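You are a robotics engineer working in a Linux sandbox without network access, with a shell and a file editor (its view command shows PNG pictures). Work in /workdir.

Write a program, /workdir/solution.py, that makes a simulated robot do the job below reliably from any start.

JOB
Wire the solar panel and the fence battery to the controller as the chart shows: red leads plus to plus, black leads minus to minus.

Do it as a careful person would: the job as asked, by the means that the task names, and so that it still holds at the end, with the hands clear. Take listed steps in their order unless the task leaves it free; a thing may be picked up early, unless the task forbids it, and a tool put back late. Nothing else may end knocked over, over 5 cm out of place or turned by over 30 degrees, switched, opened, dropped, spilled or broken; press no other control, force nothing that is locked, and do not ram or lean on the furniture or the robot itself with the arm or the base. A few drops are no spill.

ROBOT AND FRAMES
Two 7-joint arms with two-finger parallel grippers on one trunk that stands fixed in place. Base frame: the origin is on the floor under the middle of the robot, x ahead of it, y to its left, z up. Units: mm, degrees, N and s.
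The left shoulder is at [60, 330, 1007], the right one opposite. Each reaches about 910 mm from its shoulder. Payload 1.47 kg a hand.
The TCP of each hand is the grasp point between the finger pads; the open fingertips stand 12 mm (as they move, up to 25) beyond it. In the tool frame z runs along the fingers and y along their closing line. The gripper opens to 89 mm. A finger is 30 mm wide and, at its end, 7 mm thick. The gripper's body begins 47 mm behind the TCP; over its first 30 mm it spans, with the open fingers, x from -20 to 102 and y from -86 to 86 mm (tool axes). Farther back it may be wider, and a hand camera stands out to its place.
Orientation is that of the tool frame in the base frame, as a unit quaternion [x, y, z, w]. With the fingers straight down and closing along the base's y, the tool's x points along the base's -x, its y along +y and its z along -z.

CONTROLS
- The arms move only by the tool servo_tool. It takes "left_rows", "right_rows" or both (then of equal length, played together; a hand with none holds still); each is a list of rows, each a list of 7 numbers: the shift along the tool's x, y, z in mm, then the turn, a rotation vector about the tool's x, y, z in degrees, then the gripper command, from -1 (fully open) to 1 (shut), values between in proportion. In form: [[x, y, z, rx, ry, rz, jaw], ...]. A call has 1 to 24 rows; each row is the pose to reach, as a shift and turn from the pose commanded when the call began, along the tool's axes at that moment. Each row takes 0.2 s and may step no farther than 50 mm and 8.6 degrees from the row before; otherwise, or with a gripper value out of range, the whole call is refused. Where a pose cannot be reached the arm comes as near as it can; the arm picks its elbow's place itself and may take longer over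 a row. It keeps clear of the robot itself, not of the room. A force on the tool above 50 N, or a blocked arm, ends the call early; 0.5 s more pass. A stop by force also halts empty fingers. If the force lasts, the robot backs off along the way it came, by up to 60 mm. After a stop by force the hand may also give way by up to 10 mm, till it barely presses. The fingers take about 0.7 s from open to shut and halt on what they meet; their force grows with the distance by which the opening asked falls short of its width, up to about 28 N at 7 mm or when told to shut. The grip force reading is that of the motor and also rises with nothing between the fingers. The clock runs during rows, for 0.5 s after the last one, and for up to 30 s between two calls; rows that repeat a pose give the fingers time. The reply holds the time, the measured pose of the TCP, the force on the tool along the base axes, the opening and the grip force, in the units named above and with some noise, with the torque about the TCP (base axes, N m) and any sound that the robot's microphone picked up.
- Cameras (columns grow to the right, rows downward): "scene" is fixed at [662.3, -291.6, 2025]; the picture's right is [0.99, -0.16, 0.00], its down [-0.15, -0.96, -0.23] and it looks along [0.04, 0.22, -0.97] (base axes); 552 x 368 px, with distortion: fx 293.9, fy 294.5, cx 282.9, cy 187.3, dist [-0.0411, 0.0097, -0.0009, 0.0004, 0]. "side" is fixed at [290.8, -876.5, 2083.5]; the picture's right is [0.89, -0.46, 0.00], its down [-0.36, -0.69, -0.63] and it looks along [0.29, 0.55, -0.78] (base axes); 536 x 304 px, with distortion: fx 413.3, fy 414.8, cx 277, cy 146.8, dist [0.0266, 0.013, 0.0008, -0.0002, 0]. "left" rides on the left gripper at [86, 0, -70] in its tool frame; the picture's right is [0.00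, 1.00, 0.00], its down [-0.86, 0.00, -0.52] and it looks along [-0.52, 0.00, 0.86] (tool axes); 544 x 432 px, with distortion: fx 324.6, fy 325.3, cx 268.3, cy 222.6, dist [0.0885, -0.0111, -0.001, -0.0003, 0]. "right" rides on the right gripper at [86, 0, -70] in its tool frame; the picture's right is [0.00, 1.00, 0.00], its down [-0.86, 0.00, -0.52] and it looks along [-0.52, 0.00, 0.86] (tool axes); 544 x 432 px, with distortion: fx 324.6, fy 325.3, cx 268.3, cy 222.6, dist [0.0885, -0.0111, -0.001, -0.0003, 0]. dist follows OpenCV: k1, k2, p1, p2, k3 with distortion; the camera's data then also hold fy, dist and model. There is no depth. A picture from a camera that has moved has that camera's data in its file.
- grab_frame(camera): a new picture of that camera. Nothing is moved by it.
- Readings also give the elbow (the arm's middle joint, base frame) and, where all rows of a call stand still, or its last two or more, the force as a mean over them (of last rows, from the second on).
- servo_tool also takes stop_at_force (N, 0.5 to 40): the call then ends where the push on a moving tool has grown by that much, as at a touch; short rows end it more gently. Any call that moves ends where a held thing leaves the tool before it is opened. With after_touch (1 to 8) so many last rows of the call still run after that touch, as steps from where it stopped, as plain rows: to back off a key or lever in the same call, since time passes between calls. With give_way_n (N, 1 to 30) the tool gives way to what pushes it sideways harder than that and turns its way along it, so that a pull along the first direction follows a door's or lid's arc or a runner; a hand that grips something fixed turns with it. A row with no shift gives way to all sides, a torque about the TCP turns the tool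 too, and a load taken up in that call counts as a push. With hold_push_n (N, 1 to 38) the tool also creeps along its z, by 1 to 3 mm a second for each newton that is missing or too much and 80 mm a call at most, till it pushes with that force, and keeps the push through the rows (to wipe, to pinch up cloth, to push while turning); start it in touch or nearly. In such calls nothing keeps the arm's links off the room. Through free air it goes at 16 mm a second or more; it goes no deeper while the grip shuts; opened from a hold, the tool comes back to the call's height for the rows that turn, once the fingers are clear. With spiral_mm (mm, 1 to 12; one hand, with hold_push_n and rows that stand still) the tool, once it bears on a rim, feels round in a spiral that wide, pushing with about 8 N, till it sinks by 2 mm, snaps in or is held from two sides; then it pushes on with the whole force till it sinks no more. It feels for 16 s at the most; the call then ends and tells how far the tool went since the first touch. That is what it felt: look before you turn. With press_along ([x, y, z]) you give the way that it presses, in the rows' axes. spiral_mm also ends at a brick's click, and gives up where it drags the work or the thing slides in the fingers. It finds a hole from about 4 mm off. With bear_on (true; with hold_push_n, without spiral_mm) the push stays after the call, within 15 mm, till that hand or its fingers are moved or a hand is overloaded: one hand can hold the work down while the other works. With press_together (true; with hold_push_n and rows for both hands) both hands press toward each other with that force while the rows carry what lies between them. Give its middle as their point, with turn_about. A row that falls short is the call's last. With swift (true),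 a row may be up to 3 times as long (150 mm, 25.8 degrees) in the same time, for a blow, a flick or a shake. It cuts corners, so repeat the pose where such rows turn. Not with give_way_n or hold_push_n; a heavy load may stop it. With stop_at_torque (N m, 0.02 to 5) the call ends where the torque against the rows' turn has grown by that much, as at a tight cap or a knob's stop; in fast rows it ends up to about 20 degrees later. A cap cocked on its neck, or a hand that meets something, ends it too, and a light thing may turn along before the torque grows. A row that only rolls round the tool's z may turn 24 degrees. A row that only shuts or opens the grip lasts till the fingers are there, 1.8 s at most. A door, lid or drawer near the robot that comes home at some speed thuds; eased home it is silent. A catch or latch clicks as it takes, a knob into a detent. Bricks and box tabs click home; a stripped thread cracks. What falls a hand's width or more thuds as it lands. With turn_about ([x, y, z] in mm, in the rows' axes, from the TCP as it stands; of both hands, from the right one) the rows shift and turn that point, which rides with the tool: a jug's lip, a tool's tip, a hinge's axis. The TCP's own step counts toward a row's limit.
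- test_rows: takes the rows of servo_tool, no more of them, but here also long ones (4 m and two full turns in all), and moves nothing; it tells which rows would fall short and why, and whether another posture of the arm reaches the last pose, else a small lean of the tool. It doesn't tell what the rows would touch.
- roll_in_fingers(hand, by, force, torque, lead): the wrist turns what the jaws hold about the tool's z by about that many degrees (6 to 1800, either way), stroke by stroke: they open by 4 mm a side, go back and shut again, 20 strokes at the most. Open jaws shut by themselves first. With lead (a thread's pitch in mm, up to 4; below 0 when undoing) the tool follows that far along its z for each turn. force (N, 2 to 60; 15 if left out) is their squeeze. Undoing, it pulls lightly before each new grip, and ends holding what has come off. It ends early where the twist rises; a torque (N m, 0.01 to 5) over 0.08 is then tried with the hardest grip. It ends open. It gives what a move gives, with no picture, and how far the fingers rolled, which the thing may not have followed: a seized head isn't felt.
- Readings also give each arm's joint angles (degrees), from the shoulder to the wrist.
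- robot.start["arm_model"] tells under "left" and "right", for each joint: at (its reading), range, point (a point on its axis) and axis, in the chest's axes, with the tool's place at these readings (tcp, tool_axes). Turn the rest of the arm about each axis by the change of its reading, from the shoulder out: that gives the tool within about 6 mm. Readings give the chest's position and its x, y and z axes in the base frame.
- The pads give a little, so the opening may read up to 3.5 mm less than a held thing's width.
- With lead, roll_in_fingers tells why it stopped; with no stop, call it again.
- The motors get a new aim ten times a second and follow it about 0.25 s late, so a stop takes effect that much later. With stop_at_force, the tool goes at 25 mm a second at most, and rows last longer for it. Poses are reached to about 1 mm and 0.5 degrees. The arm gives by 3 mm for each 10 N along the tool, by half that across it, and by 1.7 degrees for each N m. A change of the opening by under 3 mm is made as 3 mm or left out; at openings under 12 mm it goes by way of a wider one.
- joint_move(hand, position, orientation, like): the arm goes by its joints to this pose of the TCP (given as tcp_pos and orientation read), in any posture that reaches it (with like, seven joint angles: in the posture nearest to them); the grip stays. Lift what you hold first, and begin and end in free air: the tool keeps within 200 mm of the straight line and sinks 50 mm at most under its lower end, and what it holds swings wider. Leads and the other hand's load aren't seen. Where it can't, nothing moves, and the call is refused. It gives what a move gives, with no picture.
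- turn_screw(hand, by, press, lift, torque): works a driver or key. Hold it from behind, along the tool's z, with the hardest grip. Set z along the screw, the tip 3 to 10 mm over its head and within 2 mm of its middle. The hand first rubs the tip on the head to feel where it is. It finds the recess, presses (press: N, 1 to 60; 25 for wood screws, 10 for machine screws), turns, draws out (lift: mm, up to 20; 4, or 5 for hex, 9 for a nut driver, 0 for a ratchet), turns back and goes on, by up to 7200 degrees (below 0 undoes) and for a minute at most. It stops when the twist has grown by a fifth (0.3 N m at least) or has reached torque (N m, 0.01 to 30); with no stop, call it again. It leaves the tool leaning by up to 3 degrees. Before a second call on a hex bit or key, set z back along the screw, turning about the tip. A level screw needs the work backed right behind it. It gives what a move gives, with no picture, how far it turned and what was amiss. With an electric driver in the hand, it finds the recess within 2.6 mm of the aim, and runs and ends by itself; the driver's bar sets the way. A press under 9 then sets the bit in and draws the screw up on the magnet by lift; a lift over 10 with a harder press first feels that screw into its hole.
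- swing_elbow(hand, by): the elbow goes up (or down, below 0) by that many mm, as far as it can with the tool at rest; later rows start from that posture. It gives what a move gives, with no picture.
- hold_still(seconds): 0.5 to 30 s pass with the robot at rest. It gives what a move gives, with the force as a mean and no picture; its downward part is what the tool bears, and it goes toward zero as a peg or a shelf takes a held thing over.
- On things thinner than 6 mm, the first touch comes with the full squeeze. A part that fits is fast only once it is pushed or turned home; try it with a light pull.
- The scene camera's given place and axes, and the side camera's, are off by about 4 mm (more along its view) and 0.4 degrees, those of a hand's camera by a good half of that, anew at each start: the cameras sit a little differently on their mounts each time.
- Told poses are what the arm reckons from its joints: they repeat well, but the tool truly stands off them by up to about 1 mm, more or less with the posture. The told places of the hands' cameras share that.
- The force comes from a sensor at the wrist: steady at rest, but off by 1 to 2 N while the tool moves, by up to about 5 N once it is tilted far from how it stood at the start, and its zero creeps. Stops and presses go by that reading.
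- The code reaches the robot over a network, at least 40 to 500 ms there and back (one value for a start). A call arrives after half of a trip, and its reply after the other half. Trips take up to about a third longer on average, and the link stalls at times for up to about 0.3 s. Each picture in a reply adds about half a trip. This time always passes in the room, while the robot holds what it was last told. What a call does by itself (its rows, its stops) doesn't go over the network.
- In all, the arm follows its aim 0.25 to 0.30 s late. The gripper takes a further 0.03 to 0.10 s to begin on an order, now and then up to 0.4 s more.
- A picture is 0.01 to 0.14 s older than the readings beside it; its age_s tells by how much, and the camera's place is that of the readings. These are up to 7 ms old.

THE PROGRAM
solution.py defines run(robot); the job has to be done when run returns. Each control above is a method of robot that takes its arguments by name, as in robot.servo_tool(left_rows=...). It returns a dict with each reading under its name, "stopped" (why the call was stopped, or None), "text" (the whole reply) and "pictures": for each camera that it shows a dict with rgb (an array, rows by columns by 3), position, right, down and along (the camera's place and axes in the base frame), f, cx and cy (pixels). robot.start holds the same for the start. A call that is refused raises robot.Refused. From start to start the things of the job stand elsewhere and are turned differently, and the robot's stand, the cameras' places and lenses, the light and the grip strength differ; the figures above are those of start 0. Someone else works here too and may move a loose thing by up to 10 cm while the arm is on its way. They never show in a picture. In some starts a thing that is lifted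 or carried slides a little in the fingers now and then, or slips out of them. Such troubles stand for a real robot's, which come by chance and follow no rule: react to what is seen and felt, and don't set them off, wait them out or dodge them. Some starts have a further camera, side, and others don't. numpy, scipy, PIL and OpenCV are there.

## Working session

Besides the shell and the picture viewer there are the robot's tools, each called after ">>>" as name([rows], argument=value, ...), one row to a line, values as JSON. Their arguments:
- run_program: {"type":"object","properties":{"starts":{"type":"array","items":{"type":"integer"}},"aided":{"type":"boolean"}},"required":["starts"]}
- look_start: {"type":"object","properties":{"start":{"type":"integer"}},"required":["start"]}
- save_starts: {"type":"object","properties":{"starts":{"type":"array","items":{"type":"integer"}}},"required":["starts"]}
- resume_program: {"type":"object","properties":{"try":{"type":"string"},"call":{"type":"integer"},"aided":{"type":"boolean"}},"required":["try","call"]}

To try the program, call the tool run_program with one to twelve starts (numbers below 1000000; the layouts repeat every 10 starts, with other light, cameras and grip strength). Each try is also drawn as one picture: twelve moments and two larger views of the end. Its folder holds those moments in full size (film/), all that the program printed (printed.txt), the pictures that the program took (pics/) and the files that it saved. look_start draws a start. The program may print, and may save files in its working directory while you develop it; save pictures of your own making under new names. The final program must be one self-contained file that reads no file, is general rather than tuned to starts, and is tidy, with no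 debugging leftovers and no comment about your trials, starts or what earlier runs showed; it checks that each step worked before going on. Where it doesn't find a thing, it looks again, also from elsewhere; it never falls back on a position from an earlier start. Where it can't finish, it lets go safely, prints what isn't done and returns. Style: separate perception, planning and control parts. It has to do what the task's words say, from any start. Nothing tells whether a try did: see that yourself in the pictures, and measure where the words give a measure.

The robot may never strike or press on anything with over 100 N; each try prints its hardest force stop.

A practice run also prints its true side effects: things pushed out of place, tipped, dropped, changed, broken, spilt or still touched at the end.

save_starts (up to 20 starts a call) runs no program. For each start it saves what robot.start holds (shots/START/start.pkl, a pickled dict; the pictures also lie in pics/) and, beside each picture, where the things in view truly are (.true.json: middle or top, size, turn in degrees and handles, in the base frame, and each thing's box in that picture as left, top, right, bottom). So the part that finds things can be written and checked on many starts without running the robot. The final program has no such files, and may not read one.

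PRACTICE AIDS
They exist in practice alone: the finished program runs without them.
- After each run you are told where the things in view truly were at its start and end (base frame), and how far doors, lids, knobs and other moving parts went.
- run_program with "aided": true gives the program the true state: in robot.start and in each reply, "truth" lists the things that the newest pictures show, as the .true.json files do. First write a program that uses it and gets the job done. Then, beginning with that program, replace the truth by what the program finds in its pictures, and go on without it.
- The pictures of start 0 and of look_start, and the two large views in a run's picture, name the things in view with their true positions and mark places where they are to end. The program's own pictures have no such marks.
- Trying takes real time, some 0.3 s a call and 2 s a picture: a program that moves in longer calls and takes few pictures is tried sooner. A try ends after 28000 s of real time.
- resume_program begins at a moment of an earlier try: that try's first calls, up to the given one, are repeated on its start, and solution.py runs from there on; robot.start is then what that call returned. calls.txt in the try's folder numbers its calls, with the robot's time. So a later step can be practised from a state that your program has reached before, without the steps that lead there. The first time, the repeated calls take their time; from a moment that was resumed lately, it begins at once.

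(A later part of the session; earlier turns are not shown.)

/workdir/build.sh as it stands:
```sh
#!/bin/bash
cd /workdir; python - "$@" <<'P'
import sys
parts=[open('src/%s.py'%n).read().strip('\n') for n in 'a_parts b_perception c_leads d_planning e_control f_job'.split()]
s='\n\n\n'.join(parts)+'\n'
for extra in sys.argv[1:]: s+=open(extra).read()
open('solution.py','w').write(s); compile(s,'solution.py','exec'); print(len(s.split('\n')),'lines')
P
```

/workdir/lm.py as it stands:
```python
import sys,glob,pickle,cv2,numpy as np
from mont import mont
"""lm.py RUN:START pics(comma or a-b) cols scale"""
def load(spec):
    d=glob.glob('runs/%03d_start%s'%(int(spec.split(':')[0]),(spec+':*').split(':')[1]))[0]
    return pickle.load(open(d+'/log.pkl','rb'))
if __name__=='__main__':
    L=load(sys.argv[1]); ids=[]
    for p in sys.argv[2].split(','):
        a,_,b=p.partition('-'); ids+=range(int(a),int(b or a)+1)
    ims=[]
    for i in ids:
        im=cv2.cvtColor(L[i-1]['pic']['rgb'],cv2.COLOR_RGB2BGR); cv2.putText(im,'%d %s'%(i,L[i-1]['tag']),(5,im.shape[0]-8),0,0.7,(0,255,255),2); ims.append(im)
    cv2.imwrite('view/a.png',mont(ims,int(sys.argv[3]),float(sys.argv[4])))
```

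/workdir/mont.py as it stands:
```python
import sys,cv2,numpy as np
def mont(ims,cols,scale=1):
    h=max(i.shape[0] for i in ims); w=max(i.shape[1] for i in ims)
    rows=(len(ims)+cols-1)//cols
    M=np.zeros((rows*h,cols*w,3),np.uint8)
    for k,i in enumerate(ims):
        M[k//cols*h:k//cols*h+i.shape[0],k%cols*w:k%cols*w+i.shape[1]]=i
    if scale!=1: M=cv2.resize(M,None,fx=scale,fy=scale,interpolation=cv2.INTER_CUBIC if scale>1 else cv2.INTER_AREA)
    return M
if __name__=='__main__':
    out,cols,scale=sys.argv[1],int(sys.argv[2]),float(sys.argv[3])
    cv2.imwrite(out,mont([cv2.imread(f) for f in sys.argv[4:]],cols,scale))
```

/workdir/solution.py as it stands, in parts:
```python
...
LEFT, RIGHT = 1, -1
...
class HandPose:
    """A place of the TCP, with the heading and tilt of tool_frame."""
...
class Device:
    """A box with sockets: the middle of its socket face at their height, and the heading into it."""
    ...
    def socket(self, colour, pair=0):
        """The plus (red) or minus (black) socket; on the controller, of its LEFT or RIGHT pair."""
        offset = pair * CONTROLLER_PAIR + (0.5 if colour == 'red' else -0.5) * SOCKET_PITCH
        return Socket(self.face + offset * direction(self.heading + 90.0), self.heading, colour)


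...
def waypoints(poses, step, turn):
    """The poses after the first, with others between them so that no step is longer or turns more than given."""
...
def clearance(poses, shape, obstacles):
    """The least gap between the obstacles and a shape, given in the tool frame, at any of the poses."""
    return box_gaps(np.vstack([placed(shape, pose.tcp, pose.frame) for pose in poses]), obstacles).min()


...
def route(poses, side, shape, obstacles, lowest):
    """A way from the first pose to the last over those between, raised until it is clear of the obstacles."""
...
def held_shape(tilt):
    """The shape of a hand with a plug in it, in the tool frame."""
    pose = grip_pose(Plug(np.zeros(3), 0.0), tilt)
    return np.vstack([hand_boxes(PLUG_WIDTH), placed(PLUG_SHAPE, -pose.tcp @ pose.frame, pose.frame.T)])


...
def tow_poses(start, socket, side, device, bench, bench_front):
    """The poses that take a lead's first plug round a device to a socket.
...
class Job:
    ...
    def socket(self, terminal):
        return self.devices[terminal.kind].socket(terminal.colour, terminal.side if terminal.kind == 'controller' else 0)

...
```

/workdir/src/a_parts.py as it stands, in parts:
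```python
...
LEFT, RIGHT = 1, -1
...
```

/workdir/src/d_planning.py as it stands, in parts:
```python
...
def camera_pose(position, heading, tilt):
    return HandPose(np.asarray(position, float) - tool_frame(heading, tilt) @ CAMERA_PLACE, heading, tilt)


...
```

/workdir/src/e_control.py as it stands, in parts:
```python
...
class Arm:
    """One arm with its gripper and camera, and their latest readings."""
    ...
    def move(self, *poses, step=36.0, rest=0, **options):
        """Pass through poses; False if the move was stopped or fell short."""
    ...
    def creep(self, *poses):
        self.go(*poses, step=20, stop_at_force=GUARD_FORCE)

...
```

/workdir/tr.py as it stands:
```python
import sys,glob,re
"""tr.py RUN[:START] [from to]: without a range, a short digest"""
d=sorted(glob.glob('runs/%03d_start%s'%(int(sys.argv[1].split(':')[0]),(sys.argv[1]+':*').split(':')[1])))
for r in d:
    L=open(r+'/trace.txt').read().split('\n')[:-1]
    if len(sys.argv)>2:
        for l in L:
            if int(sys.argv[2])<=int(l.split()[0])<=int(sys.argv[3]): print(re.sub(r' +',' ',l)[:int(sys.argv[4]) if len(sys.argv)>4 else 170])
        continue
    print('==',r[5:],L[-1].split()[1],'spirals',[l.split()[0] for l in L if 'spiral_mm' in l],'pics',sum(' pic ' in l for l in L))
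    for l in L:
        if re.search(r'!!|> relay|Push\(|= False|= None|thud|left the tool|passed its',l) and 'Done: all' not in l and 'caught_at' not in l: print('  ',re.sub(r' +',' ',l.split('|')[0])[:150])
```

View /workdir/runs/025_start0/film.png

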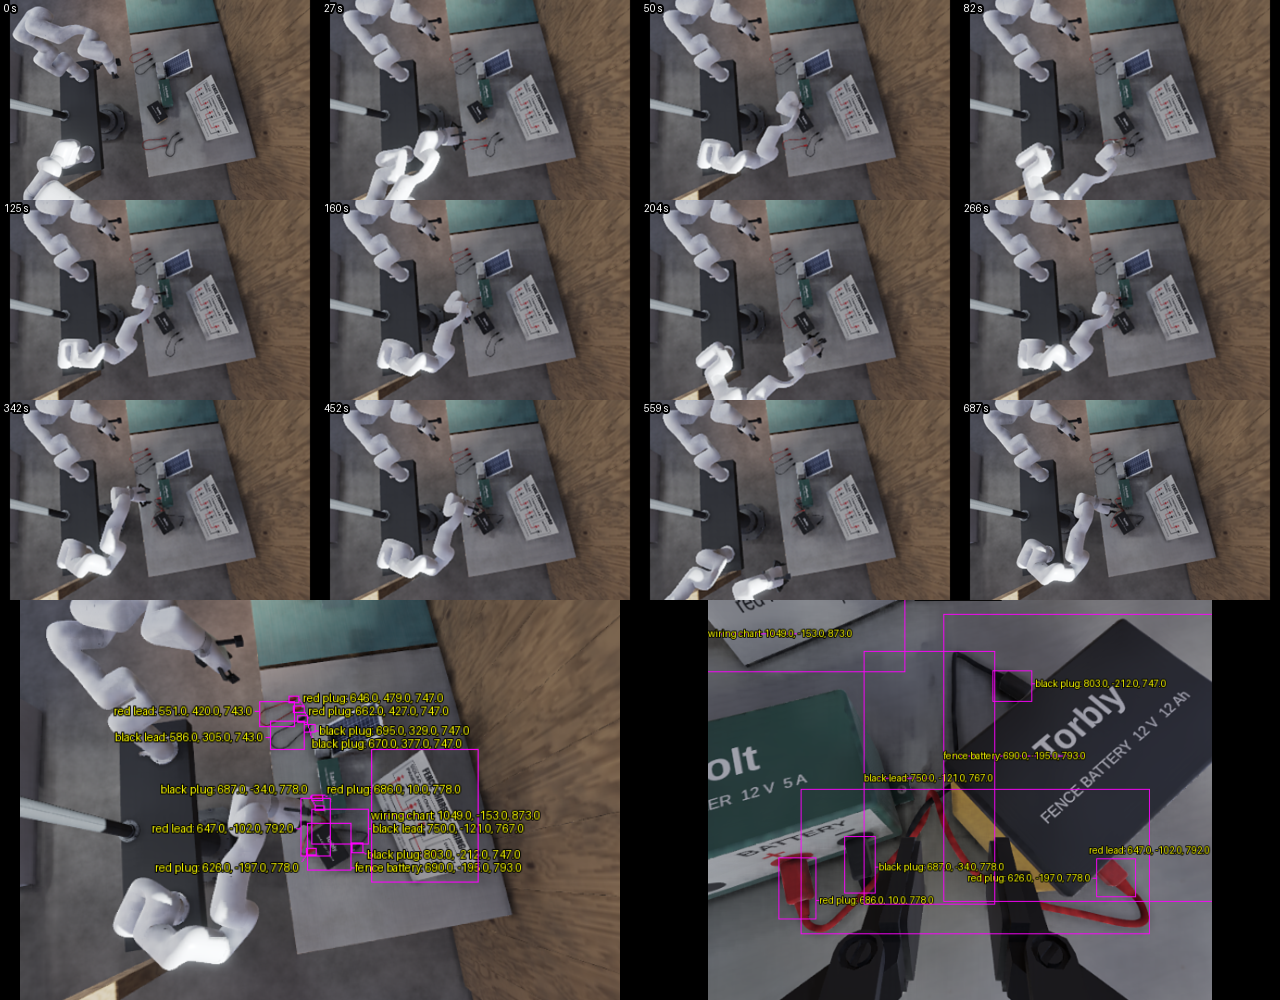

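```bash
cd /workdir && python tr.py 25:0 40 153 200 | grep -vE "elbow|^ ?[0-9]+ [0-9]+s \. " | cut -c1-330; python tr.py 25:4 130 262 200 | grep -E "pic|relay|laying|take"
```

```text
 41 69s pic 11 hover H([ 634. -360. 889.] 0 33) q [-80 60 86 124 -93 48 52]
 41 69s plug_near = P([ 676.7 -360.5 749.5] 0 s1.29) | r[646, 479, 747]/17 r[662, 427, 747]/17 b[670, 377, 747]/27 b[695, 329, 747]/27 r[676, -307, 747]/1 r[677, -361, 747]/1 b[784, -286, 747]/21 b[80
 41 69s > take G(H([ 661. -361. 773.] 0 20) 36) 742.5
 47 82s take = -3.9 
 49 112s > insert S([700.3 7.7 780.5] -0.8) 20 -3.9
 50 112s pic 12 insert H([627. 8. 815.] -1 42) q [ -13 54 60 105 -108 56 103]
 50 112s held_plug_offset = [1. 0. 0.] 
 50 112s find_socket = S([699.4 10.3 780.5] -0.8) 
 52 117s find_hole = True 
 58 126s push_home = True 
 61 131s holds_against_pull = True 
 61 131s plug_in = True 
 68 142s pic 13 find_battery H([ 537. -256. 928.] 22 58) q [ -97 63 92 147 -132 25 71]
 68 142s tracked_battery = battery([ 646.3 -211.6 780.5] 21.9) | r[646, 479, 747]/17 r[662, 427, 747]/17 b[670, 377, 747]/27 b[695, 329, 747]/27 r[568, -156, 747]/97 r[686, 11, 778]/0~91 b[784, -286, 
 68 142s pushes_aside = [] 
 68 142s > connect the battery's plus socket 1
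 71 145s pic 14 find_leads H([ 544. -202. 1017.] 0 33) q [-76 58 115 131 -80 71 67]
 71 145s find_leads = {red:L(P([ 568.1 -154.3 749.5] -78 s1.17) s1.74)} | r[646, 479, 747]/17 r[662, 427, 747]/17 b[670, 377, 747]/27 b[695, 329, 747]/27 r[568, -156, 747]/97 r[686, 11, 778]/0~91 b[78
 71 145s caught_at = None 
 76 151s pic 15 hover H([ 540. -123. 889.] -48 33) q [-31 55 87 114 -84 95 128]
 76 151s plug_near = P([ 566.3 -155.7 749.5] -78 s1.26) | r[646, 479, 747]/17 r[662, 427, 747]/17 b[670, 377, 747]/27 b[695, 329, 747]/27 r[568, -156, 747]/97 r[686, 11, 778]/0~91 b[784, -286, 747]/21
 76 151s > take G(H([ 562. -138. 773.] -78 30) 36) 742.5
 82 165s take = -3.8 
 83 171s > insert S([ 637.9 -190.7 780.5] 21.9) 30 -3.8
 84 171s pic 16 insert H([ 567. -219. 817.] 22 42) q [ -72 60 75 136 -124 31 69]
 84 171s held_plug_offset = [0.5 0. 0. ] 
 84 171s find_socket = S([ 638.1 -191.5 780.5] 21.9) 
 86 176s find_hole = True 
 91 183s push_home = True 
 94 188s holds_against_pull = True 
 94 188s plug_in = True 
 101 197s pic 17 find_battery H([ 537. -256. 929.] 22 58) q [ -97 63 92 147 -133 25 71]
 101 197s tracked_battery = battery([ 646. -211.4 780.5] 22.4) | r[646, 479, 747]/17 r[662, 427, 747]/17 b[670, 377, 747]/27 b[695, 329, 747]/27 r[626, -197, 778]/-106~91 r[686, 10, 778]/0~91 b[784, -
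 101 197s pushes_aside = [] 
 101 197s > connect the controller's battery minus socket 0
 104 200s pic 18 find_leads H([ 554. -353. 1017.] 0 33) q [-100 58 115 133 -74 59 45]
 104 200s find_leads = {red:L( s1.52), black:L(P([ 799.9 -335.7 749.5] 20 s0.87) P([ 781.5 -285.5 749.5] 22 s0.79) s1.48)} | r[646, 479, 747]/17 r[662, 427, 747]/17 b[670, 377, 747]/27 b[695, 329, 747
 104 200s caught_at = None 
 109 206s pic 19 hover H([ 760. -351. 889.] 20 34) q [-56 61 70 94 -67 37 10]
 109 206s plug_near = P([ 802.9 -334.5 749.5] 22 s0.78) | r[646, 479, 747]/17 r[662, 427, 747]/17 b[670, 377, 747]/27 b[695, 329, 747]/27 r[626, -197, 778]/-106~91 r[686, 10, 778]/0~91 b[784, -286, 74
 109 206s > take G(H([ 788. -340. 773.] 22 20) 36) 742.5
 115 219s take = -4.0 
 117 252s > insert S([699.7 -37.3 780.5] -0.8) 20 -4.0
 118 252s pic 20 insert H([624. -37. 816.] -1 42) q [ -9 40 45 110 -102 40 107]
 118 252s held_plug_offset = [ 0.5 -0.5 0. ] 
 118 252s find_socket = S([699.1 -34.7 780.5] -0.8) 
 120 257s find_hole = True 
 128 269s push_home = True 
 131 274s holds_against_pull = True 
 131 274s plug_in = True 
 138 284s pic 21 find_battery H([ 537. -256. 929.] 22 58) q [ -97 63 92 147 -132 24 70]
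 138 284s tracked_battery = battery([ 646.3 -211.3 780.5] 22.2) | r[646, 479, 747]/17 r[662, 427, 747]/17 b[670, 377, 747]/27 b[695, 329, 747]/27 r[626, -197, 778]/-118~91 r[686, 10, 778]/1~91 b[601, 
 138 284s pushes_aside = [] 
 138 284s > connect the battery's minus socket 1
 141 287s pic 22 find_leads H([ 544. -203. 1017.] 0 33) q [-75 58 115 131 -81 71 67]
 144 291s pic 23 find_leads H([ 553. -352. 1016.] -0 33) q [-99 61 115 133 -76 62 46]
 144 291s find_leads = {red:L( s1.91), black:L(P([ 601.9 -181.9 749.5] -114 s0.66) s1.27)} | r[646, 479, 747]/17 r[662, 427, 747]/17 b[670, 377, 747]/27 b[695, 329, 747]/27 r[626, -197, 778]/-118~91 r
 144 291s caught_at = None 
 144 291s > relay black L(P([ 601.9 -181.9 749.5] -114 s0.66) s1.27)
 144 291s caught_at = None 
 144 291s laying_place = [ 894.8 -157.1 742.5] 
 144 291s > laying_poses [ 894.8 -157.1 742.5] Handle([ 616. -113. 745.] hang 99 cord) G(H([ 608. -103. 772.] -50 48) 26) -1
 144 291s > take G(H([ 608. -103. 772.] -50 48) 26) 742.5
 151 307s take = -3.4 
 153 329s !! Setback at the battery's minus socket: the hand met something
 153 329s > recover
 141 294s pic 21 find_battery H([ 521. -251. 928.] 11 58) q [ -98 65 99 154 -134 42 83]
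 144 296s pic 22 find_leads H([ 543. -199. 1016.] 0 33) q [-74 59 115 130 -81 72 68]
 149 303s pic 23 hover H([532. -98. 889.] -55 33) q [-24 58 87 108 -83 101 135]
 149 303s > take G(H([ 555. -119. 772.] -85 20) 36) 741.8
 155 316s take = -2.5 
 157 322s pic 24 insert H([ 558. -223. 815.] 10 42) q [ -73 64 80 140 -127 46 80]
 174 348s pic 25 find_battery H([ 522. -251. 929.] 10 58) q [ -98 65 99 154 -134 42 83]
 176 350s pic 26 find_leads H([ 552. -348. 1016.] 0 33) q [-101 56 115 134 -72 57 45]
 178 352s pic 27 find_leads H([ 694. -349. 1016.] -0 33) q [-71 52 92 105 -73 56 40]
 182 357s pic 28 hover H([ 611. -437. 887.] 29 33) q [-92 58 82 122 -60 34 -9]
 182 357s > take G(H([ 635. -425. 772.] 28 20) 36) 741.8
 188 370s take = -2.7 
 191 399s pic 29 insert H([624. -33. 815.] 0 42) q [ -6 38 41 110 -100 37 107]
 209 428s pic 30 find_battery H([ 522. -253. 928.] 11 58) q [ -98 66 98 154 -134 42 82]
 212 430s pic 31 find_leads H([ 543. -199. 1016.] 0 33) q [-74 58 115 130 -81 72 68]
 212 430s > relay black L(P([ 563.2 -245.1 748.8] -76 s0.79) s1.54)
 212 430s laying_place = [ 581.9 -312.2 741.8] 
 212 430s > laying_poses [ 581.9 -312.2 741.8] Handle([ 563. -245. 749.] hang 20 plug) G(H([ 563. -244. 772.] 104 20) 26) -1
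 212 430s > take G(H([ 563. -244. 772.] 104 20) 26) 741.8
 221 448s take = -1.9 
 229 470s pic 32 find_battery H([ 522. -252. 928.] 11 58) q [ -98 65 98 154 -134 42 83]
 232 472s pic 33 find_leads H([ 543. -198. 1016.] -0 33) q [-74 58 115 130 -81 72 68]
 235 476s pic 34 find_leads H([ 552. -349. 1015.] -0 33) q [-98 62 115 133 -77 64 47]
 237 479s pic 35 find_leads H([ 693. -349. 1016.] 0 33) q [-70 58 96 105 -78 61 41]
 241 485s pic 36 find_leads H([ 544. -158. 1017.] -0 33) q [-65 59 114 127 -83 76 73]
 246 491s pic 37 find_leads H([ 523. -480. 1016.] 0 33) q [-119 59 114 134 -65 53 24]
 250 496s pic 38 find_leads H([ 782. -260. 1015.] 0 33) q [-41 56 80 80 -76 61 41]
 255 503s pic 39 find_leads H([5.320e+02 1.000e+00 1.016e+03] -0 33) q [-32 55 102 111 -86 84 85]
 255 503s > relay black L( s0.66)
 255 503s laying_place = [567.1 -12.2 741.8] 
 255 503s > laying_poses [567.1 -12.2 741.8] Handle([ 541. -104. 744.] hang 30 cord) G(H([ 543. -103. 772.] 27 20) 26) -1
 255 503s > take G(H([ 543. -103. 772.] 27 20) 26) 741.8
 261 517s take = -2.2 
```

```bash
cd /workdir && python lm.py 25:0 14,18,21,22 2 1.0 && cp view/a.png view/b.png && python lm.py 25:4 22,26,31,33 2 1.0 && python - <<'P'
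import cv2,numpy as np
cv2.imwrite('view/a.png',np.hstack([cv2.imread('view/b.png'),cv2.imread('view/a.png')]))
P
```

```text
(no output)
```

View /workdir/view/a.png

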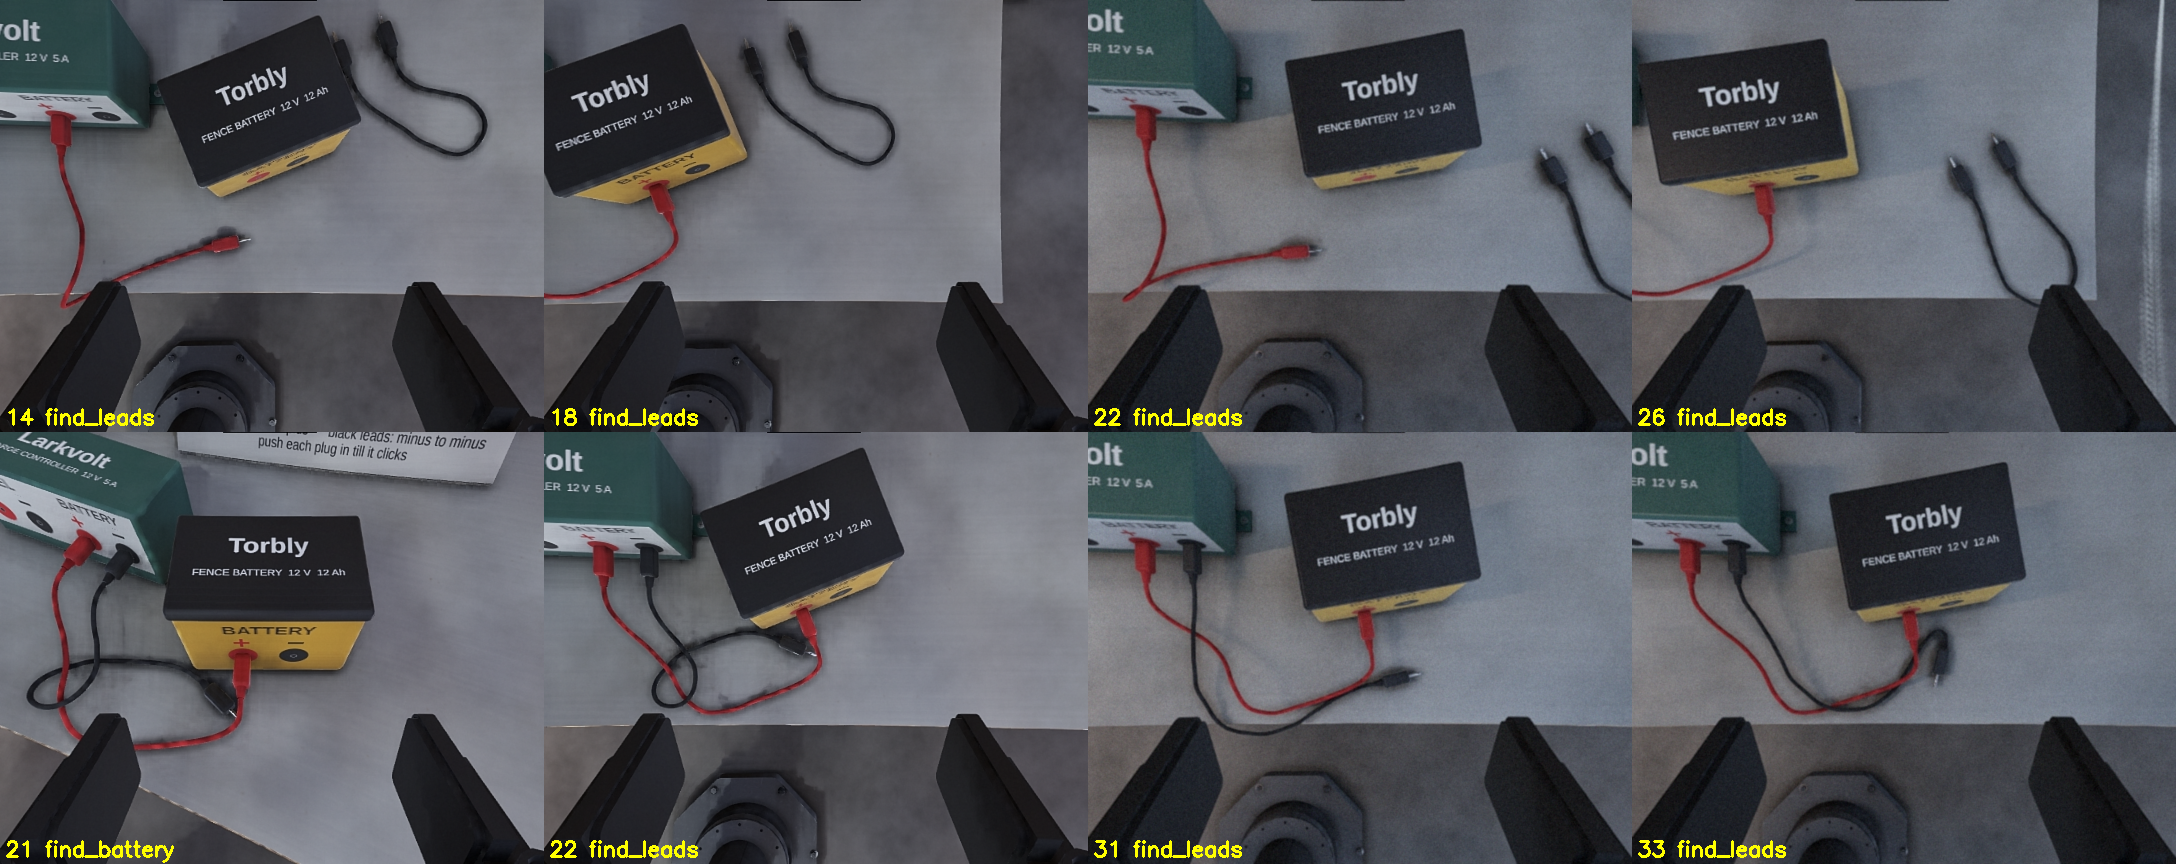

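```bash
cd /workdir && ./build.sh && python - <<'P'
from solution import *
C=Device('controller',np.array([700,38,780.5]),-0.8);P=Device('panel',np.array([700,243,780.5]),0); Bt=Device('battery',np.array([646.3,-211.6,780.5]),22)
obs=np.vstack([C.boxes,P.boxes,Bt.boxes])
st=HandPose(np.array([661,-361,769.]),0,20)
ps=tow_poses(st,C.socket('red',RIGHT),RIGHT,Bt,742.5,535)
for p in ps: print(p,clearance([p],held_shape(20),obs))
for p in route(ps,RIGHT,held_shape(20),obs,742.5+75): print(p)
for p in waypoints(ps,20,15): print(p.tcp.round(),round(clearance([p],held_shape(20),obs)),end='; ')
P
```

```text
1624 lines
HandPose(tcp=array([ 661., -361.,  769.]), heading=0, tilt=20) 20.39761898018193
HandPose(tcp=array([ 585.        , -351.60238102, 1007.5       ]), heading=35.0, tilt=20) 128.87738233034216
HandPose(tcp=array([ 585.        , -206.99707572, 1007.5       ]), heading=35.0, tilt=20) 128.87738233034216
HandPose(tcp=array([578.0172022 , -40.93768918, 835.61557973]), heading=15.0, tilt=20) 55.252743762857705
HandPose(tcp=array([623.71309308,   9.06231082, 815.61557973]), heading=-0.8, tilt=42) 26.17454277551704
HandPose(tcp=array([ 661. , -361. ,  817.5]), heading=0, tilt=20)
HandPose(tcp=array([ 585.        , -351.60238102, 1007.5       ]), heading=35.0, tilt=20)
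HandPose(tcp=array([ 585.        , -206.99707572, 1007.5       ]), heading=35.0, tilt=20)
HandPose(tcp=array([578.0172022 , -40.93768918, 835.61557973]), heading=15.0, tilt=20)
HandPose(tcp=array([623.71309308,   9.06231082, 817.5       ]), heading=-0.8, tilt=42)
HandPose(tcp=array([623.71309308,   9.06231082, 815.61557973]), heading=-0.8, tilt=42)
[ 655. -360.  787.] 25; [ 649. -360.  806.] 26; [ 643. -359.  824.] 40; [ 638. -358.  842.] 46; [ 632. -357.  861.] 45; [ 626. -357.  879.] 49; [ 620. -356.  897.] 49; [ 614. -355.  916.] 42; [ 608. -354.  934.] 58; [ 603. -354.  952.] 74; [ 597. -353.  971.] 92; [ 591. -352.  989.] 111; [ 585. -352. 1008.] 129; [ 585. -334. 1008.] 129; [ 585. -315. 1008.] 129; [ 585. -297. 1008.] 129; [ 585. -279. 1008.] 129; [ 585. -261. 1008.] 129; [ 585. -243. 1008.] 129; [ 585. -225. 1008.] 129; [ 585. -207. 1008.] 129; [ 584. -193.  993.] 115; [ 584. -179.  979.] 100; [ 583. -165.  965.] 86; [ 583. -152.  950.] 72; [ 582. -138.  936.] 57; [ 582. -124.  922.] 43; [ 581. -110.  907.] 37; [580. -96. 893.] 35; [580. -82. 879.] 48; [579. -69. 864.] 48; [579. -55. 850.] 45; [578. -41. 836.] 55; [589. -28. 831.] 62; [601. -16. 826.] 51; [612.  -3. 821.] 38; [624.   9. 816.] 26; 
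```

```bash
cd /workdir && for s in 023_start0 023_start4 023_start6 023_start7 025_start3 025_start8 025_start5; do echo $s $(grep -E "plug_near|> relay" runs/$s/trace.txt | sed -E 's/\|.*//; s/.*(plug_near =|relay)//; s/ +/ /g; s/ 7[0-9][0-9]\.[0-9]? ?\]/]/g; s/ s[01]\.[0-9]+//g' | tr '\n' ' ' | cut -c1-330); done
cat > x3.py <<'P'

def run(robot):
    arm=Arm(robot,RIGHT); arm.asked_opening=0
    C=Device('controller',np.array([700,38,780.5]),-0.8);P=Device('panel',np.array([700,243,780.5]),0); Bt=Device('battery',np.array([646.3,-211.6,780.5]),22)
    obs=np.vstack([C.boxes,P.boxes,Bt.boxes])
    L=Arm(robot,LEFT); 
    pose=camera_pose((640,330,1010),-75,88); 
    L.move(pose)
    ps=route(tow_poses(arm.pose,C.socket('red',RIGHT),RIGHT,Bt,742.5,535),RIGHT,held_shape(20),obs,817.5)
    ims=[]
    for p in waypoints([arm.pose,*ps],85,90):
        arm.creep(p)
        r=robot.grab_frame(camera='left'); ims.append(r['pictures']['left']['rgb'])
        print(p.tcp.round(),[(t['name'],t['centre'],t.get('tilt')) for t in r['truth'] if 'red' in t['name'] and t['centre'][1]<100])
    from PIL import Image
    ims+=[ims[0]*0]*(-len(ims)%4)
    Image.fromarray(np.vstack([np.hstack(ims[k:k+4]) for k in range(0,len(ims),4)])).save('tow.png')
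P
./build.sh x3.py
```

```text
023_start0 P([ 675.5 -306.5] 0) P([ 635.9 -191.5] -52) P([ 803.7 -334.1] 22) black L(P([ 636.7 -244.5] -41)) P([ 576.5 -266.7] -50) P([672.5 377.3] 26) P([625.7 251.1] 56) P([663.9 426.9] 16) P([630.1 349.3] 58)
023_start4 P([ 716.4 -346.3] 10) P([ 630.8 -160.7] -54) P([ 647.2 -418.1] 28) P([ 615.8 -261.5] -64) P([655.8 313.3] 14) P([629.8 260.1] 52) P([825.6 496.1] 4) P([614. 322.3] 60)
023_start6 P([ 771.6 -349.7] -6) P([ 623.4 -162.7] -58) P([ 843. -452.5] 18) P([ 605.8 -237.3] -63) P([691.2 358.5] -15) P([642.4 271.3] 50) P([772.2 500.3] 34) P([613.8 324.3] 60)
023_start7 P([ 760.2 -283.3] 23) P([ 643.8 -198.3] -50) P([ 888.8 -357.1] -18) P([ 638.2 -249.5] -58) P([756.6 412.1] -2) P([617.6 267.7] 58) P([688.8 520.3] 22) P([608. 323.7] 62)
025_start3 red L(P([ 838.6 -243.] 16) P([ 838.4 -298.6] 19)) P([ 720. -468.] 10) red L(P([ 581.4 -311.8] -88)) P([675.4 -53.6] 20) P([ 680.8 -363.] -26) P([ 569.6 -248.8] -72) P([643.6 307.] 2) P([637.4 266.2] 52) P([698. 507.8] -19) P([616.2 322.4] 57)
025_start8 P([ 759.6 -343.8] -12) P([ 577.4 -158.2] -76) P([ 713.4 -424.8] -16) P([ 564.4 -252.6] -76) P([ 616.2 -169.6] -42) P([689.2 355.6] -42) P([613. 263.4] 54) P([762. 510.4] 18) P([612.4 320.8] 60)
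025_start5 P([ 651.5 -336.] -22) P([ 562.1 -156.] -82) P([611.9 -84.2] -79) P([613.9 -91.] -76) P([611.9 -87.4] -78) P([611.3 -87.4] -76) P([606.5 -91.6] -79) P([606.7 -88.8] -80)
1641 lines
```

>>> resume_program(try="runs/025_start0", call=47, aided=true)

```text
start 0: the program ran to its end; ended at 124 s after 23 calls; force stops 0; side effects: sk red1 lead b is still touched; picture: runs/026_start0/film.png
truly, at the start (base frame, mm): red lead middle [551.0, 420.0, 743.0]; red plug middle [646.0, 479.0, 747.0], turned -73.0 degrees; red plug middle [662.0, 427.0, 747.0], turned -73.0 degrees; black lead middle [586.0, 305.0, 743.0]; black plug middle [670.0, 377.0, 747.0], turned -63.0 degrees; black plug middle [695.0, 329.0, 747.0], turned -63.0 degrees; red lead middle [568.0, -335.0, 743.0]; red plug middle [676.0, -307.0, 747.0], turned -89.0 degrees; red plug middle [677.0, -361.0, 747.0], turned -89.0 degrees; black lead middle [718.0, -381.0, 743.0]; black plug middle [784.0, -286.0, 747.0], turned -69.0 degrees; black plug middle [803.0, -336.0, 747.0], turned -69.0 degrees; fence battery middle [653.0, -105.0, 793.0], turned -68.0 degrees
truly, at the end (base frame, mm): red lead middle [551.0, 420.0, 743.0]; red plug middle [646.0, 479.0, 747.0], turned -73.0 degrees; red plug middle [662.0, 427.0, 747.0], turned -73.0 degrees; black lead middle [586.0, 305.0, 743.0]; black plug middle [670.0, 377.0, 747.0], turned -63.0 degrees; black plug middle [695.0, 329.0, 747.0], turned -63.0 degrees; red lead middle [527.0, -65.0, 765.0]; red plug middle [567.0, -198.0, 750.0], turned 30.0 degrees; red plug middle [646.0, 9.0, 802.0], turned -90.0 degrees; black lead middle [718.0, -381.0, 743.0]; black plug middle [784.0, -286.0, 747.0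], turned -69.0 degrees; black plug middle [803.0, -336.0, 747.0], turned -69.0 degrees; fence battery middle [690.0, -195.0, 793.0], turned -68.0 degrees; wiring chart middle [1049.0, -153.0, 873.0], turned -78.0 degrees
[ 661. -360.  818.] [('red lead', [569.0, -336.0, 757.0], None), ('red plug', [676.0, -307.0, 747.0], 90), ('red plug', [675.0, -361.0, 794.0], 90)]
[ 636. -357.  881.] [('red lead', [563.0, -350.0, 784.0], None), ('red plug', [675.0, -301.0, 750.0], 90), ('red plug', [651.0, -355.0, 860.0], 90)]
[ 610. -354.  944.] [('red lead', [546.0, -374.0, 825.0], None), ('red plug', [643.0, -303.0, 749.0], 80), ('red plug', [625.0, -348.0, 922.0], 90)]
[ 585. -352. 1008.] [('red lead', [519.0, -396.0, 879.0], None), ('red plug', [576.0, -324.0, 755.0], 58), ('red plug', [597.0, -343.0, 985.0], 90)]
[ 585. -279. 1008.] [('red lead', [511.0, -340.0, 890.0], None), ('red plug', [573.0, -312.0, 757.0], 52), ('red plug', [598.0, -271.0, 986.0], 90)]
[ 585. -207. 1008.] [('red lead', [509.0, -273.0, 892.0], None), ('red plug', [574.0, -295.0, 756.0], 54), ('red plug', [597.0, -198.0, 987.0], 90)]
[ 583. -152.  950.] [('red lead', [502.0, -206.0, 848.0], None), ('red plug', [573.0, -276.0, 751.0], 68), ('red plug', [596.0, -145.0, 929.0], 90)]
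[580. -96. 893.] [('red lead', [498.0, -138.0, 800.0], None), ('red plug', [571.0, -223.0, 747.0], 90), ('red plug', [595.0, -91.0, 871.0], 90)]
[578. -41. 836.] [('red lead', [495.0, -105.0, 772.0], None), ('red plug', [568.0, -207.0, 747.0], 90), ('red plug', [592.0, -36.0, 814.0], 91)]
[624.   9. 818.] [('red lead', [528.0, -65.0, 765.0], None), ('red plug', [567.0, -198.0, 750.0], 90), ('red plug', [646.0, 8.0, 803.0], 112)]
[624.   9. 816.] [('red lead', [527.0, -65.0, 765.0], None), ('red plug', [567.0, -198.0, 750.0], 90), ('red plug', [646.0, 9.0, 802.0], 112)]
```

View /workdir/runs/026_start0/tow.png

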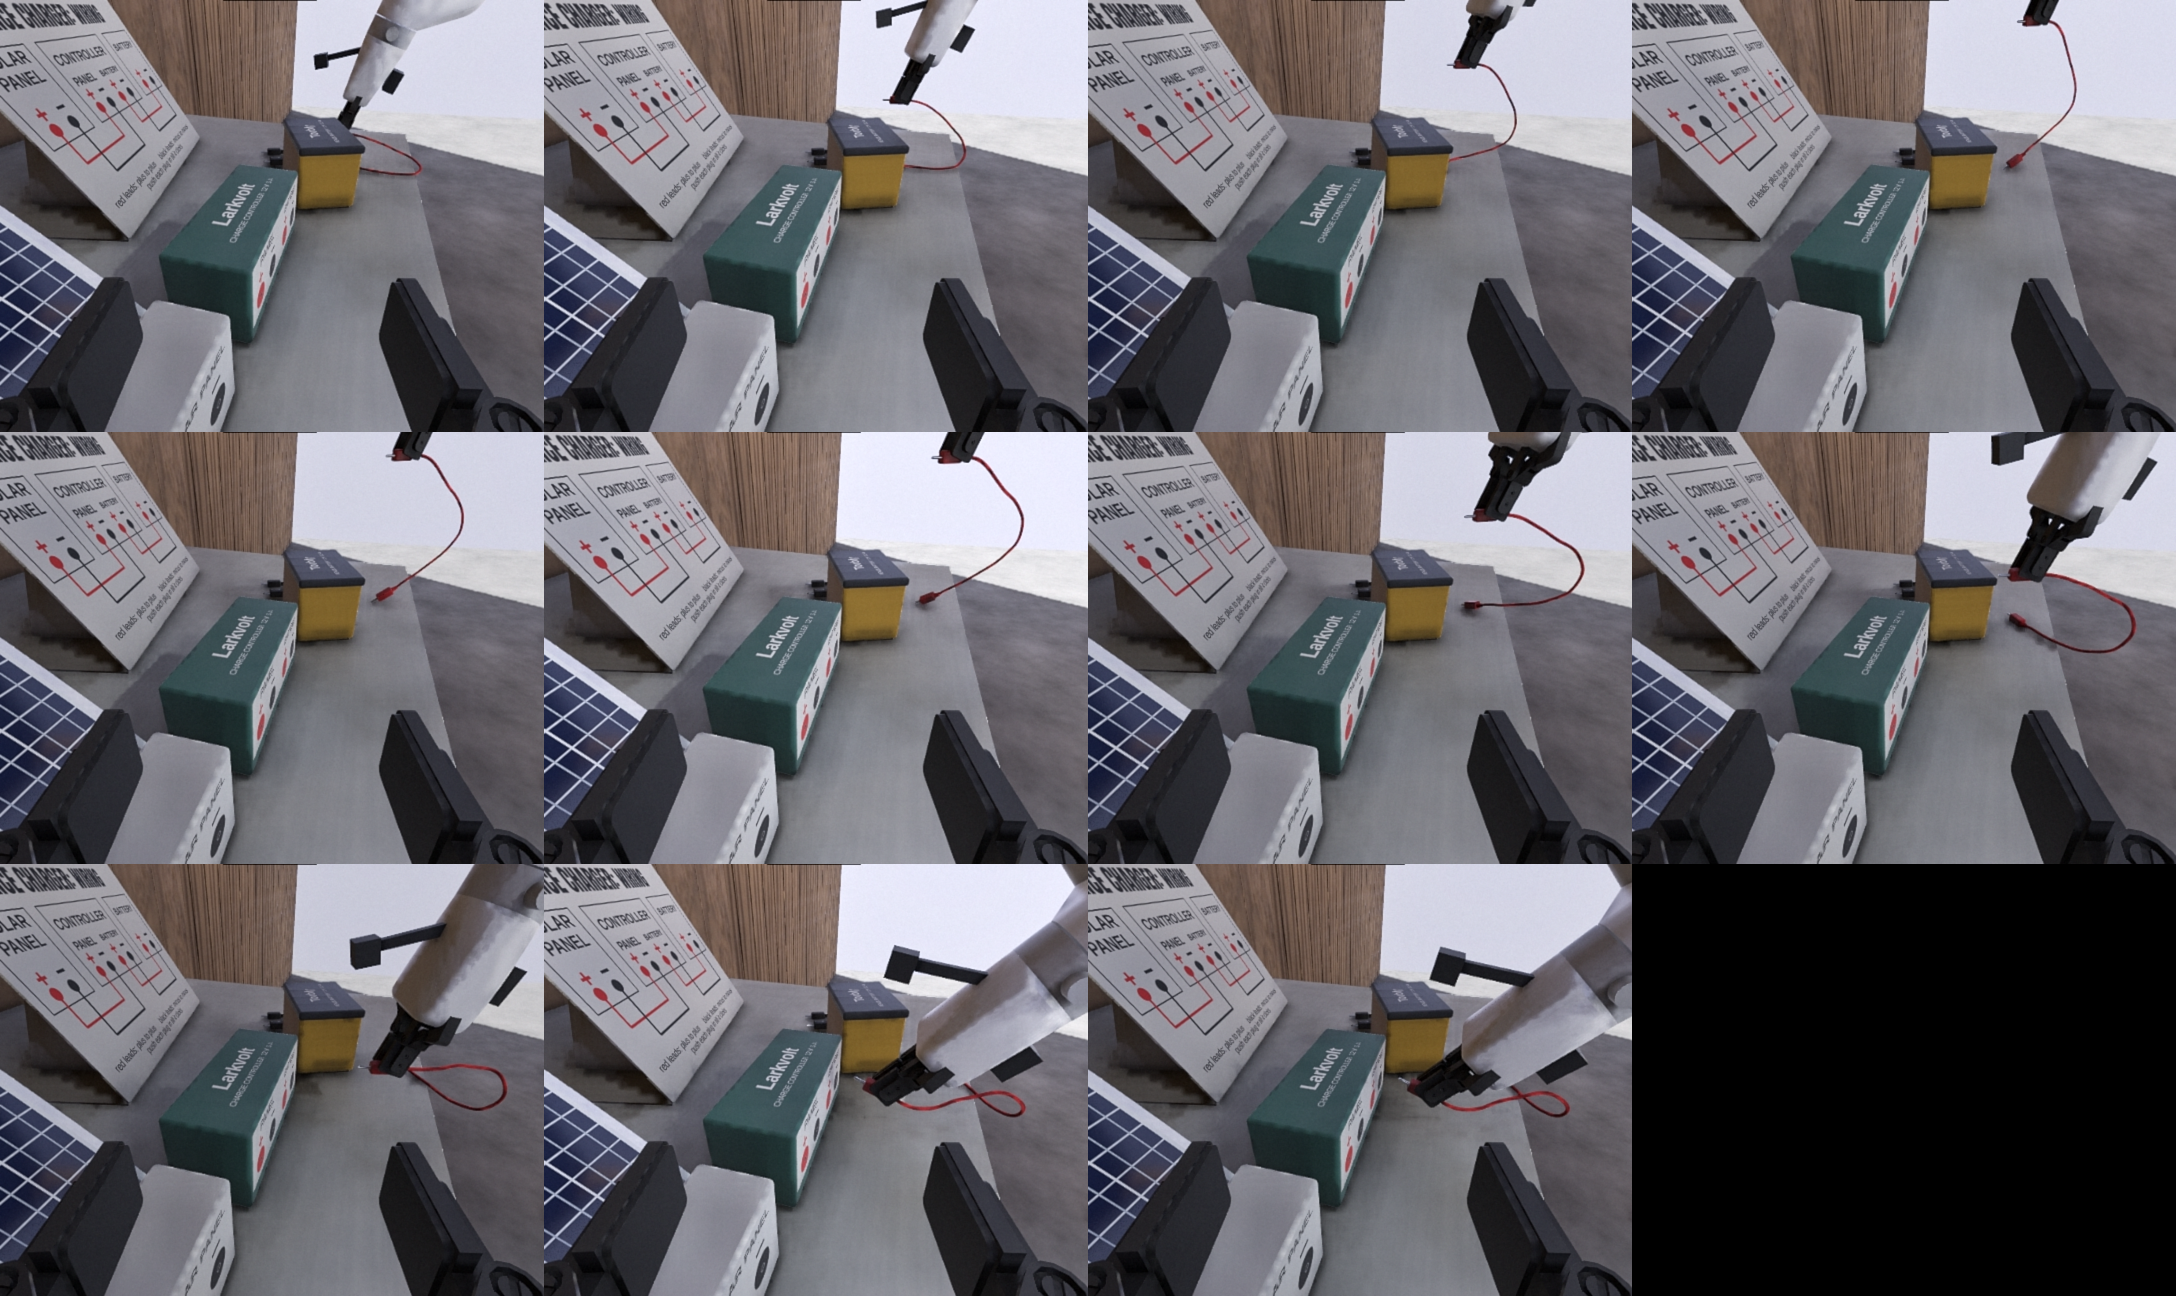

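```bash
cd /workdir && python tr.py 25:5 100 139 150; echo; python tr.py 25:3 134 170 150 | grep -v elbow; grep -c pop runs/02[35]*/trace.txt
```

```text
 101 222s . [636.8 -97.2 799.1] f [-5.4 1.8 -1.3] w 14.1 
 101 222s find_hole = True 
 102 224s . [637.5 -97.6 799. ] f [-6.7 3.5 0.3] w 14.1 
 103 225s . [638.8 -99.5 799. ] f [-4.3 5. -1.7] w 14.1 
 104 227s . [639.1 -99.4 799.2] f [-8.2 4.2 0.5] w 14.1 
 105 229s . [639. -99.6 799.2] f [-7.2 7. -0.3] w 14.1 
 106 231s . [639.1 -99.5 798.9] f [-10.8 6.8 0.3] w 14.1 
 107 233s . [639.1 -99.7 799. ] f [-11.6 8.9 0.2] w 14.1 
 108 234s . [ 639.6 -100.1 799.2] f [-12.8 9.9 0.3] w 14.1 
 109 236s . [639.3 -99.4 798.1] f [-12.3 12.6 0.2] w 14.1 
 110 238s . [ 639.7 -100. 799.2] f [-13.7 13.1 0.3] w 14.1 
 111 240s . [ 644.8 -104.6 800.5] f [-9. 10.5 -1.1] w 14.1 heard: snap
 111 240s push_home = True 
 112 242s . [ 644.7 -104.6 800.4] f [-1.8 9.1 -2.9] w 14.1 
 113 244s . [ 644.6 -104.4 800.2] f [ 2.7 5.7 -3.1] w 14.1 
 114 245s . [ 644.5 -104.5 800.2] f [ 1.7 7.9 -3.4] w 14.1 
 114 245s holds_against_pull = False 
 114 245s plug_in = False 
 115 248s . [624.9 -87.9 800.3] f [-0.1 0.3 -0.4] w 14.1 heard: pop
 117 250s pic 18 insert H([611. -72. 814.] -44 42) q [-10 62 68 98 -98 91 127]
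 117 250s held_plug_offset = [1.5 0.5 0. ] 
 117 250s find_socket = S([ 663.5 -123.3 778.2] -43.7) 
 119 255s . [632.7 -95.1 799.9] f [-0.7 0.2 -0.3] w 14.1 stopped in row 9 (right hand): the force on the tool changed
 120 257s . [632.4 -95.6 799.5] f [-3.1 1.1 -2.1] w 14.1 
 121 259s . [633.8 -96.2 799.2] f [-3.6 1.6 -1.2] w 14.1 
 122 260s . [634.3 -97.4 799.5] f [-3.4 2.9 -1.4] w 14.1 
 123 262s . [634.3 -97.4 799.4] f [-1.9 2.4 -2.1] w 14.1 
 124 267s . [ 636.9 -100.3 800. ] f [-0.7 1.3 -0.6] w 14.1 stopped in row 2 (right hand): it sank and bears again, or i spiral_mm
 124 267s find_hole = True 
 125 269s . [636.9 -99.8 799.4] f [-2.7 1.8 -0.5] w 14.1 
 126 270s . [636.9 -99.7 799.4] f [-3.6 3.6 -0.6] w 14.1 
 127 272s . [637.1 -99.6 799.3] f [-7.2 3.8 0. ] w 14.1 
 128 274s . [636.9 -99.8 799.2] f [-8.7 5.5 -0.7] w 14.1 
 129 276s . [637.1 -99.8 799.4] f [-9.1 7.7 -0.8] w 14.1 
 130 277s . [637.2 -99.7 799.3] f [-11.7 7.8 0.9] w 14.1 
 131 279s . [ 637.4 -100.3 799.4] f [-11.4 10.2 -0.6] w 14.1 
 132 281s . [637.1 -99.7 798.3] f [-13.8 11. 1.3] w 14.1 
 133 283s . [ 637.3 -100.3 799.3] f [-12.6 12.5 -0.8] w 14.1 
 134 285s . [ 642.1 -104.6 800.5] f [-7.1 11.1 -2.8] w 14.1 heard: snap
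 134 285s push_home = True 
 135 287s . [ 642.1 -104.5 800.4] f [-2.6 8.6 -2.4] w 14.1 
 136 289s . [ 641.8 -104.4 800.1] f [ 4.5 7.3 -3.1] w 14.1 
 137 290s . [ 641.9 -104.4 800.2] f [ 0.7 7.4 -2.2] w 14.1 
 137 290s holds_against_pull = False 
 137 290s plug_in = False 
 138 293s . [623.2 -90.3 800.2] f [-0.1 -0.3 -0.3] w 14.1 heard: pop
 139 295s !! Setback at the battery's plus socket: the plug does not go home
 139 295s > recover

 135 296s . [ 645. -125.5 801. ] f [-3.1 0.6 -0.5] w 14.1 
 135 296s find_hole = True 
 136 297s . [ 645.2 -125.5 800.8] f [-4.7 2. -0.8] w 14.1 
 137 299s . [ 645.4 -125.6 800.9] f [-6.9 1.9 -1.2] w 14.1 
 138 301s . [ 645.7 -125.6 800.8] f [-9. 3.1 0.3] w 14.1 
 139 302s . [ 646. -125.5 801.1] f [-11.5 4.7 -0.6] w 14.1 
 140 304s . [ 646.5 -126.2 800.7] f [-12.8 5.2 0.7] w 14.1 
 141 305s . [ 646.6 -126.3 800.8] f [-13.3 6.3 -0.5] w 14.1 
 142 307s . [ 646.6 -126.6 800.8] f [-14.1 7.5 -0.8] w 14.1 
 143 308s . [ 650.3 -128.5 799.3] f [-9.8 7.2 -1.3] w 14.1 heard: snap
 143 308s push_home = True 
 144 310s . [ 650.3 -128.6 799.2] f [-3.9 6.7 -3.3] w 14.1 
 145 312s . [ 649.9 -128.7 799. ] f [ 5.6 6.3 -5.6] w 14.1 
 146 313s . [ 650.1 -128.4 798.9] f [ 0.6 5.8 -4. ] w 14.1 
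 146 313s holds_against_pull = False 
 146 313s plug_in = False 
 147 315s . [ 626. -116.8 799.7] f [ 0.4 -0.8 -1.1] w 14.4 heard: pop
 149 317s pic 19 insert H([ 613. -104. 816.] -33 42) q [-20 53 66 110 -99 77 122]
 149 317s held_plug_offset = [0. 0.5 0. ] 
 149 317s find_socket = S([ 675.9 -145.5 780.2] -33.0) 
 151 321s . [ 642. -124. 801.5] f [-4.8 0.3 0.2] w 14.1 
 152 323s . [ 642.7 -124.5 801.6] f [-4.2 1.3 0.1] w 14.1 
 152 323s find_hole = True 
 153 324s . [ 644.7 -125.5 801.5] f [-3.5 1.9 -0.7] w 14.1 
 154 326s . [ 644.8 -125.5 801.5] f [-7.7 2.1 0.7] w 14.1 
 155 327s . [ 644.7 -125.7 801.4] f [-7.9 4.1 -1.1] w 14.1 
 156 329s . [ 645. -125.5 801.6] f [-11. 3.9 -0.1] w 14.1 
 157 331s . [ 645. -125.6 801.7] f [-12.4 5.1 -0.1] w 14.1 
 158 332s . [ 645.7 -125.9 801.2] f [-13.2 6.8 -0.4] w 14.1 
 159 333s . [ 645.7 -126.4 801.2] f [-13. 7.6 -0.9] w 14.1 
 160 335s . [ 650. -128.9 799.6] f [-7.3 7.4 -1.6] w 14.1 heard: snap
 160 335s push_home = True 
 161 336s . [ 649.9 -128.8 799.4] f [-1.1 6.9 -3.3] w 14.1 
 162 338s . [ 649.8 -128.6 799.2] f [ 6.7 5.5 -4.9] w 14.1 
 163 339s . [ 649.7 -129. 799.4] f [ 2.1 6.3 -4.1] w 14.1 
 163 339s holds_against_pull = True 
 163 339s plug_in = True 
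 164 341s . [ 650.8 -133.5 799.8] f [ 0.5 -0.1 -0.7] w 24.0 
runs/023_start0/trace.txt:0
runs/023_start3/trace.txt:0
runs/023_start4/trace.txt:0
runs/023_start6/trace.txt:0
runs/023_start7/trace.txt:0
runs/025_start0/trace.txt:0
runs/025_start2/trace.txt:0
runs/025_start3/trace.txt:1
runs/025_start4/trace.txt:0
runs/025_start5/trace.txt:14
runs/025_start8/trace.txt:2
```

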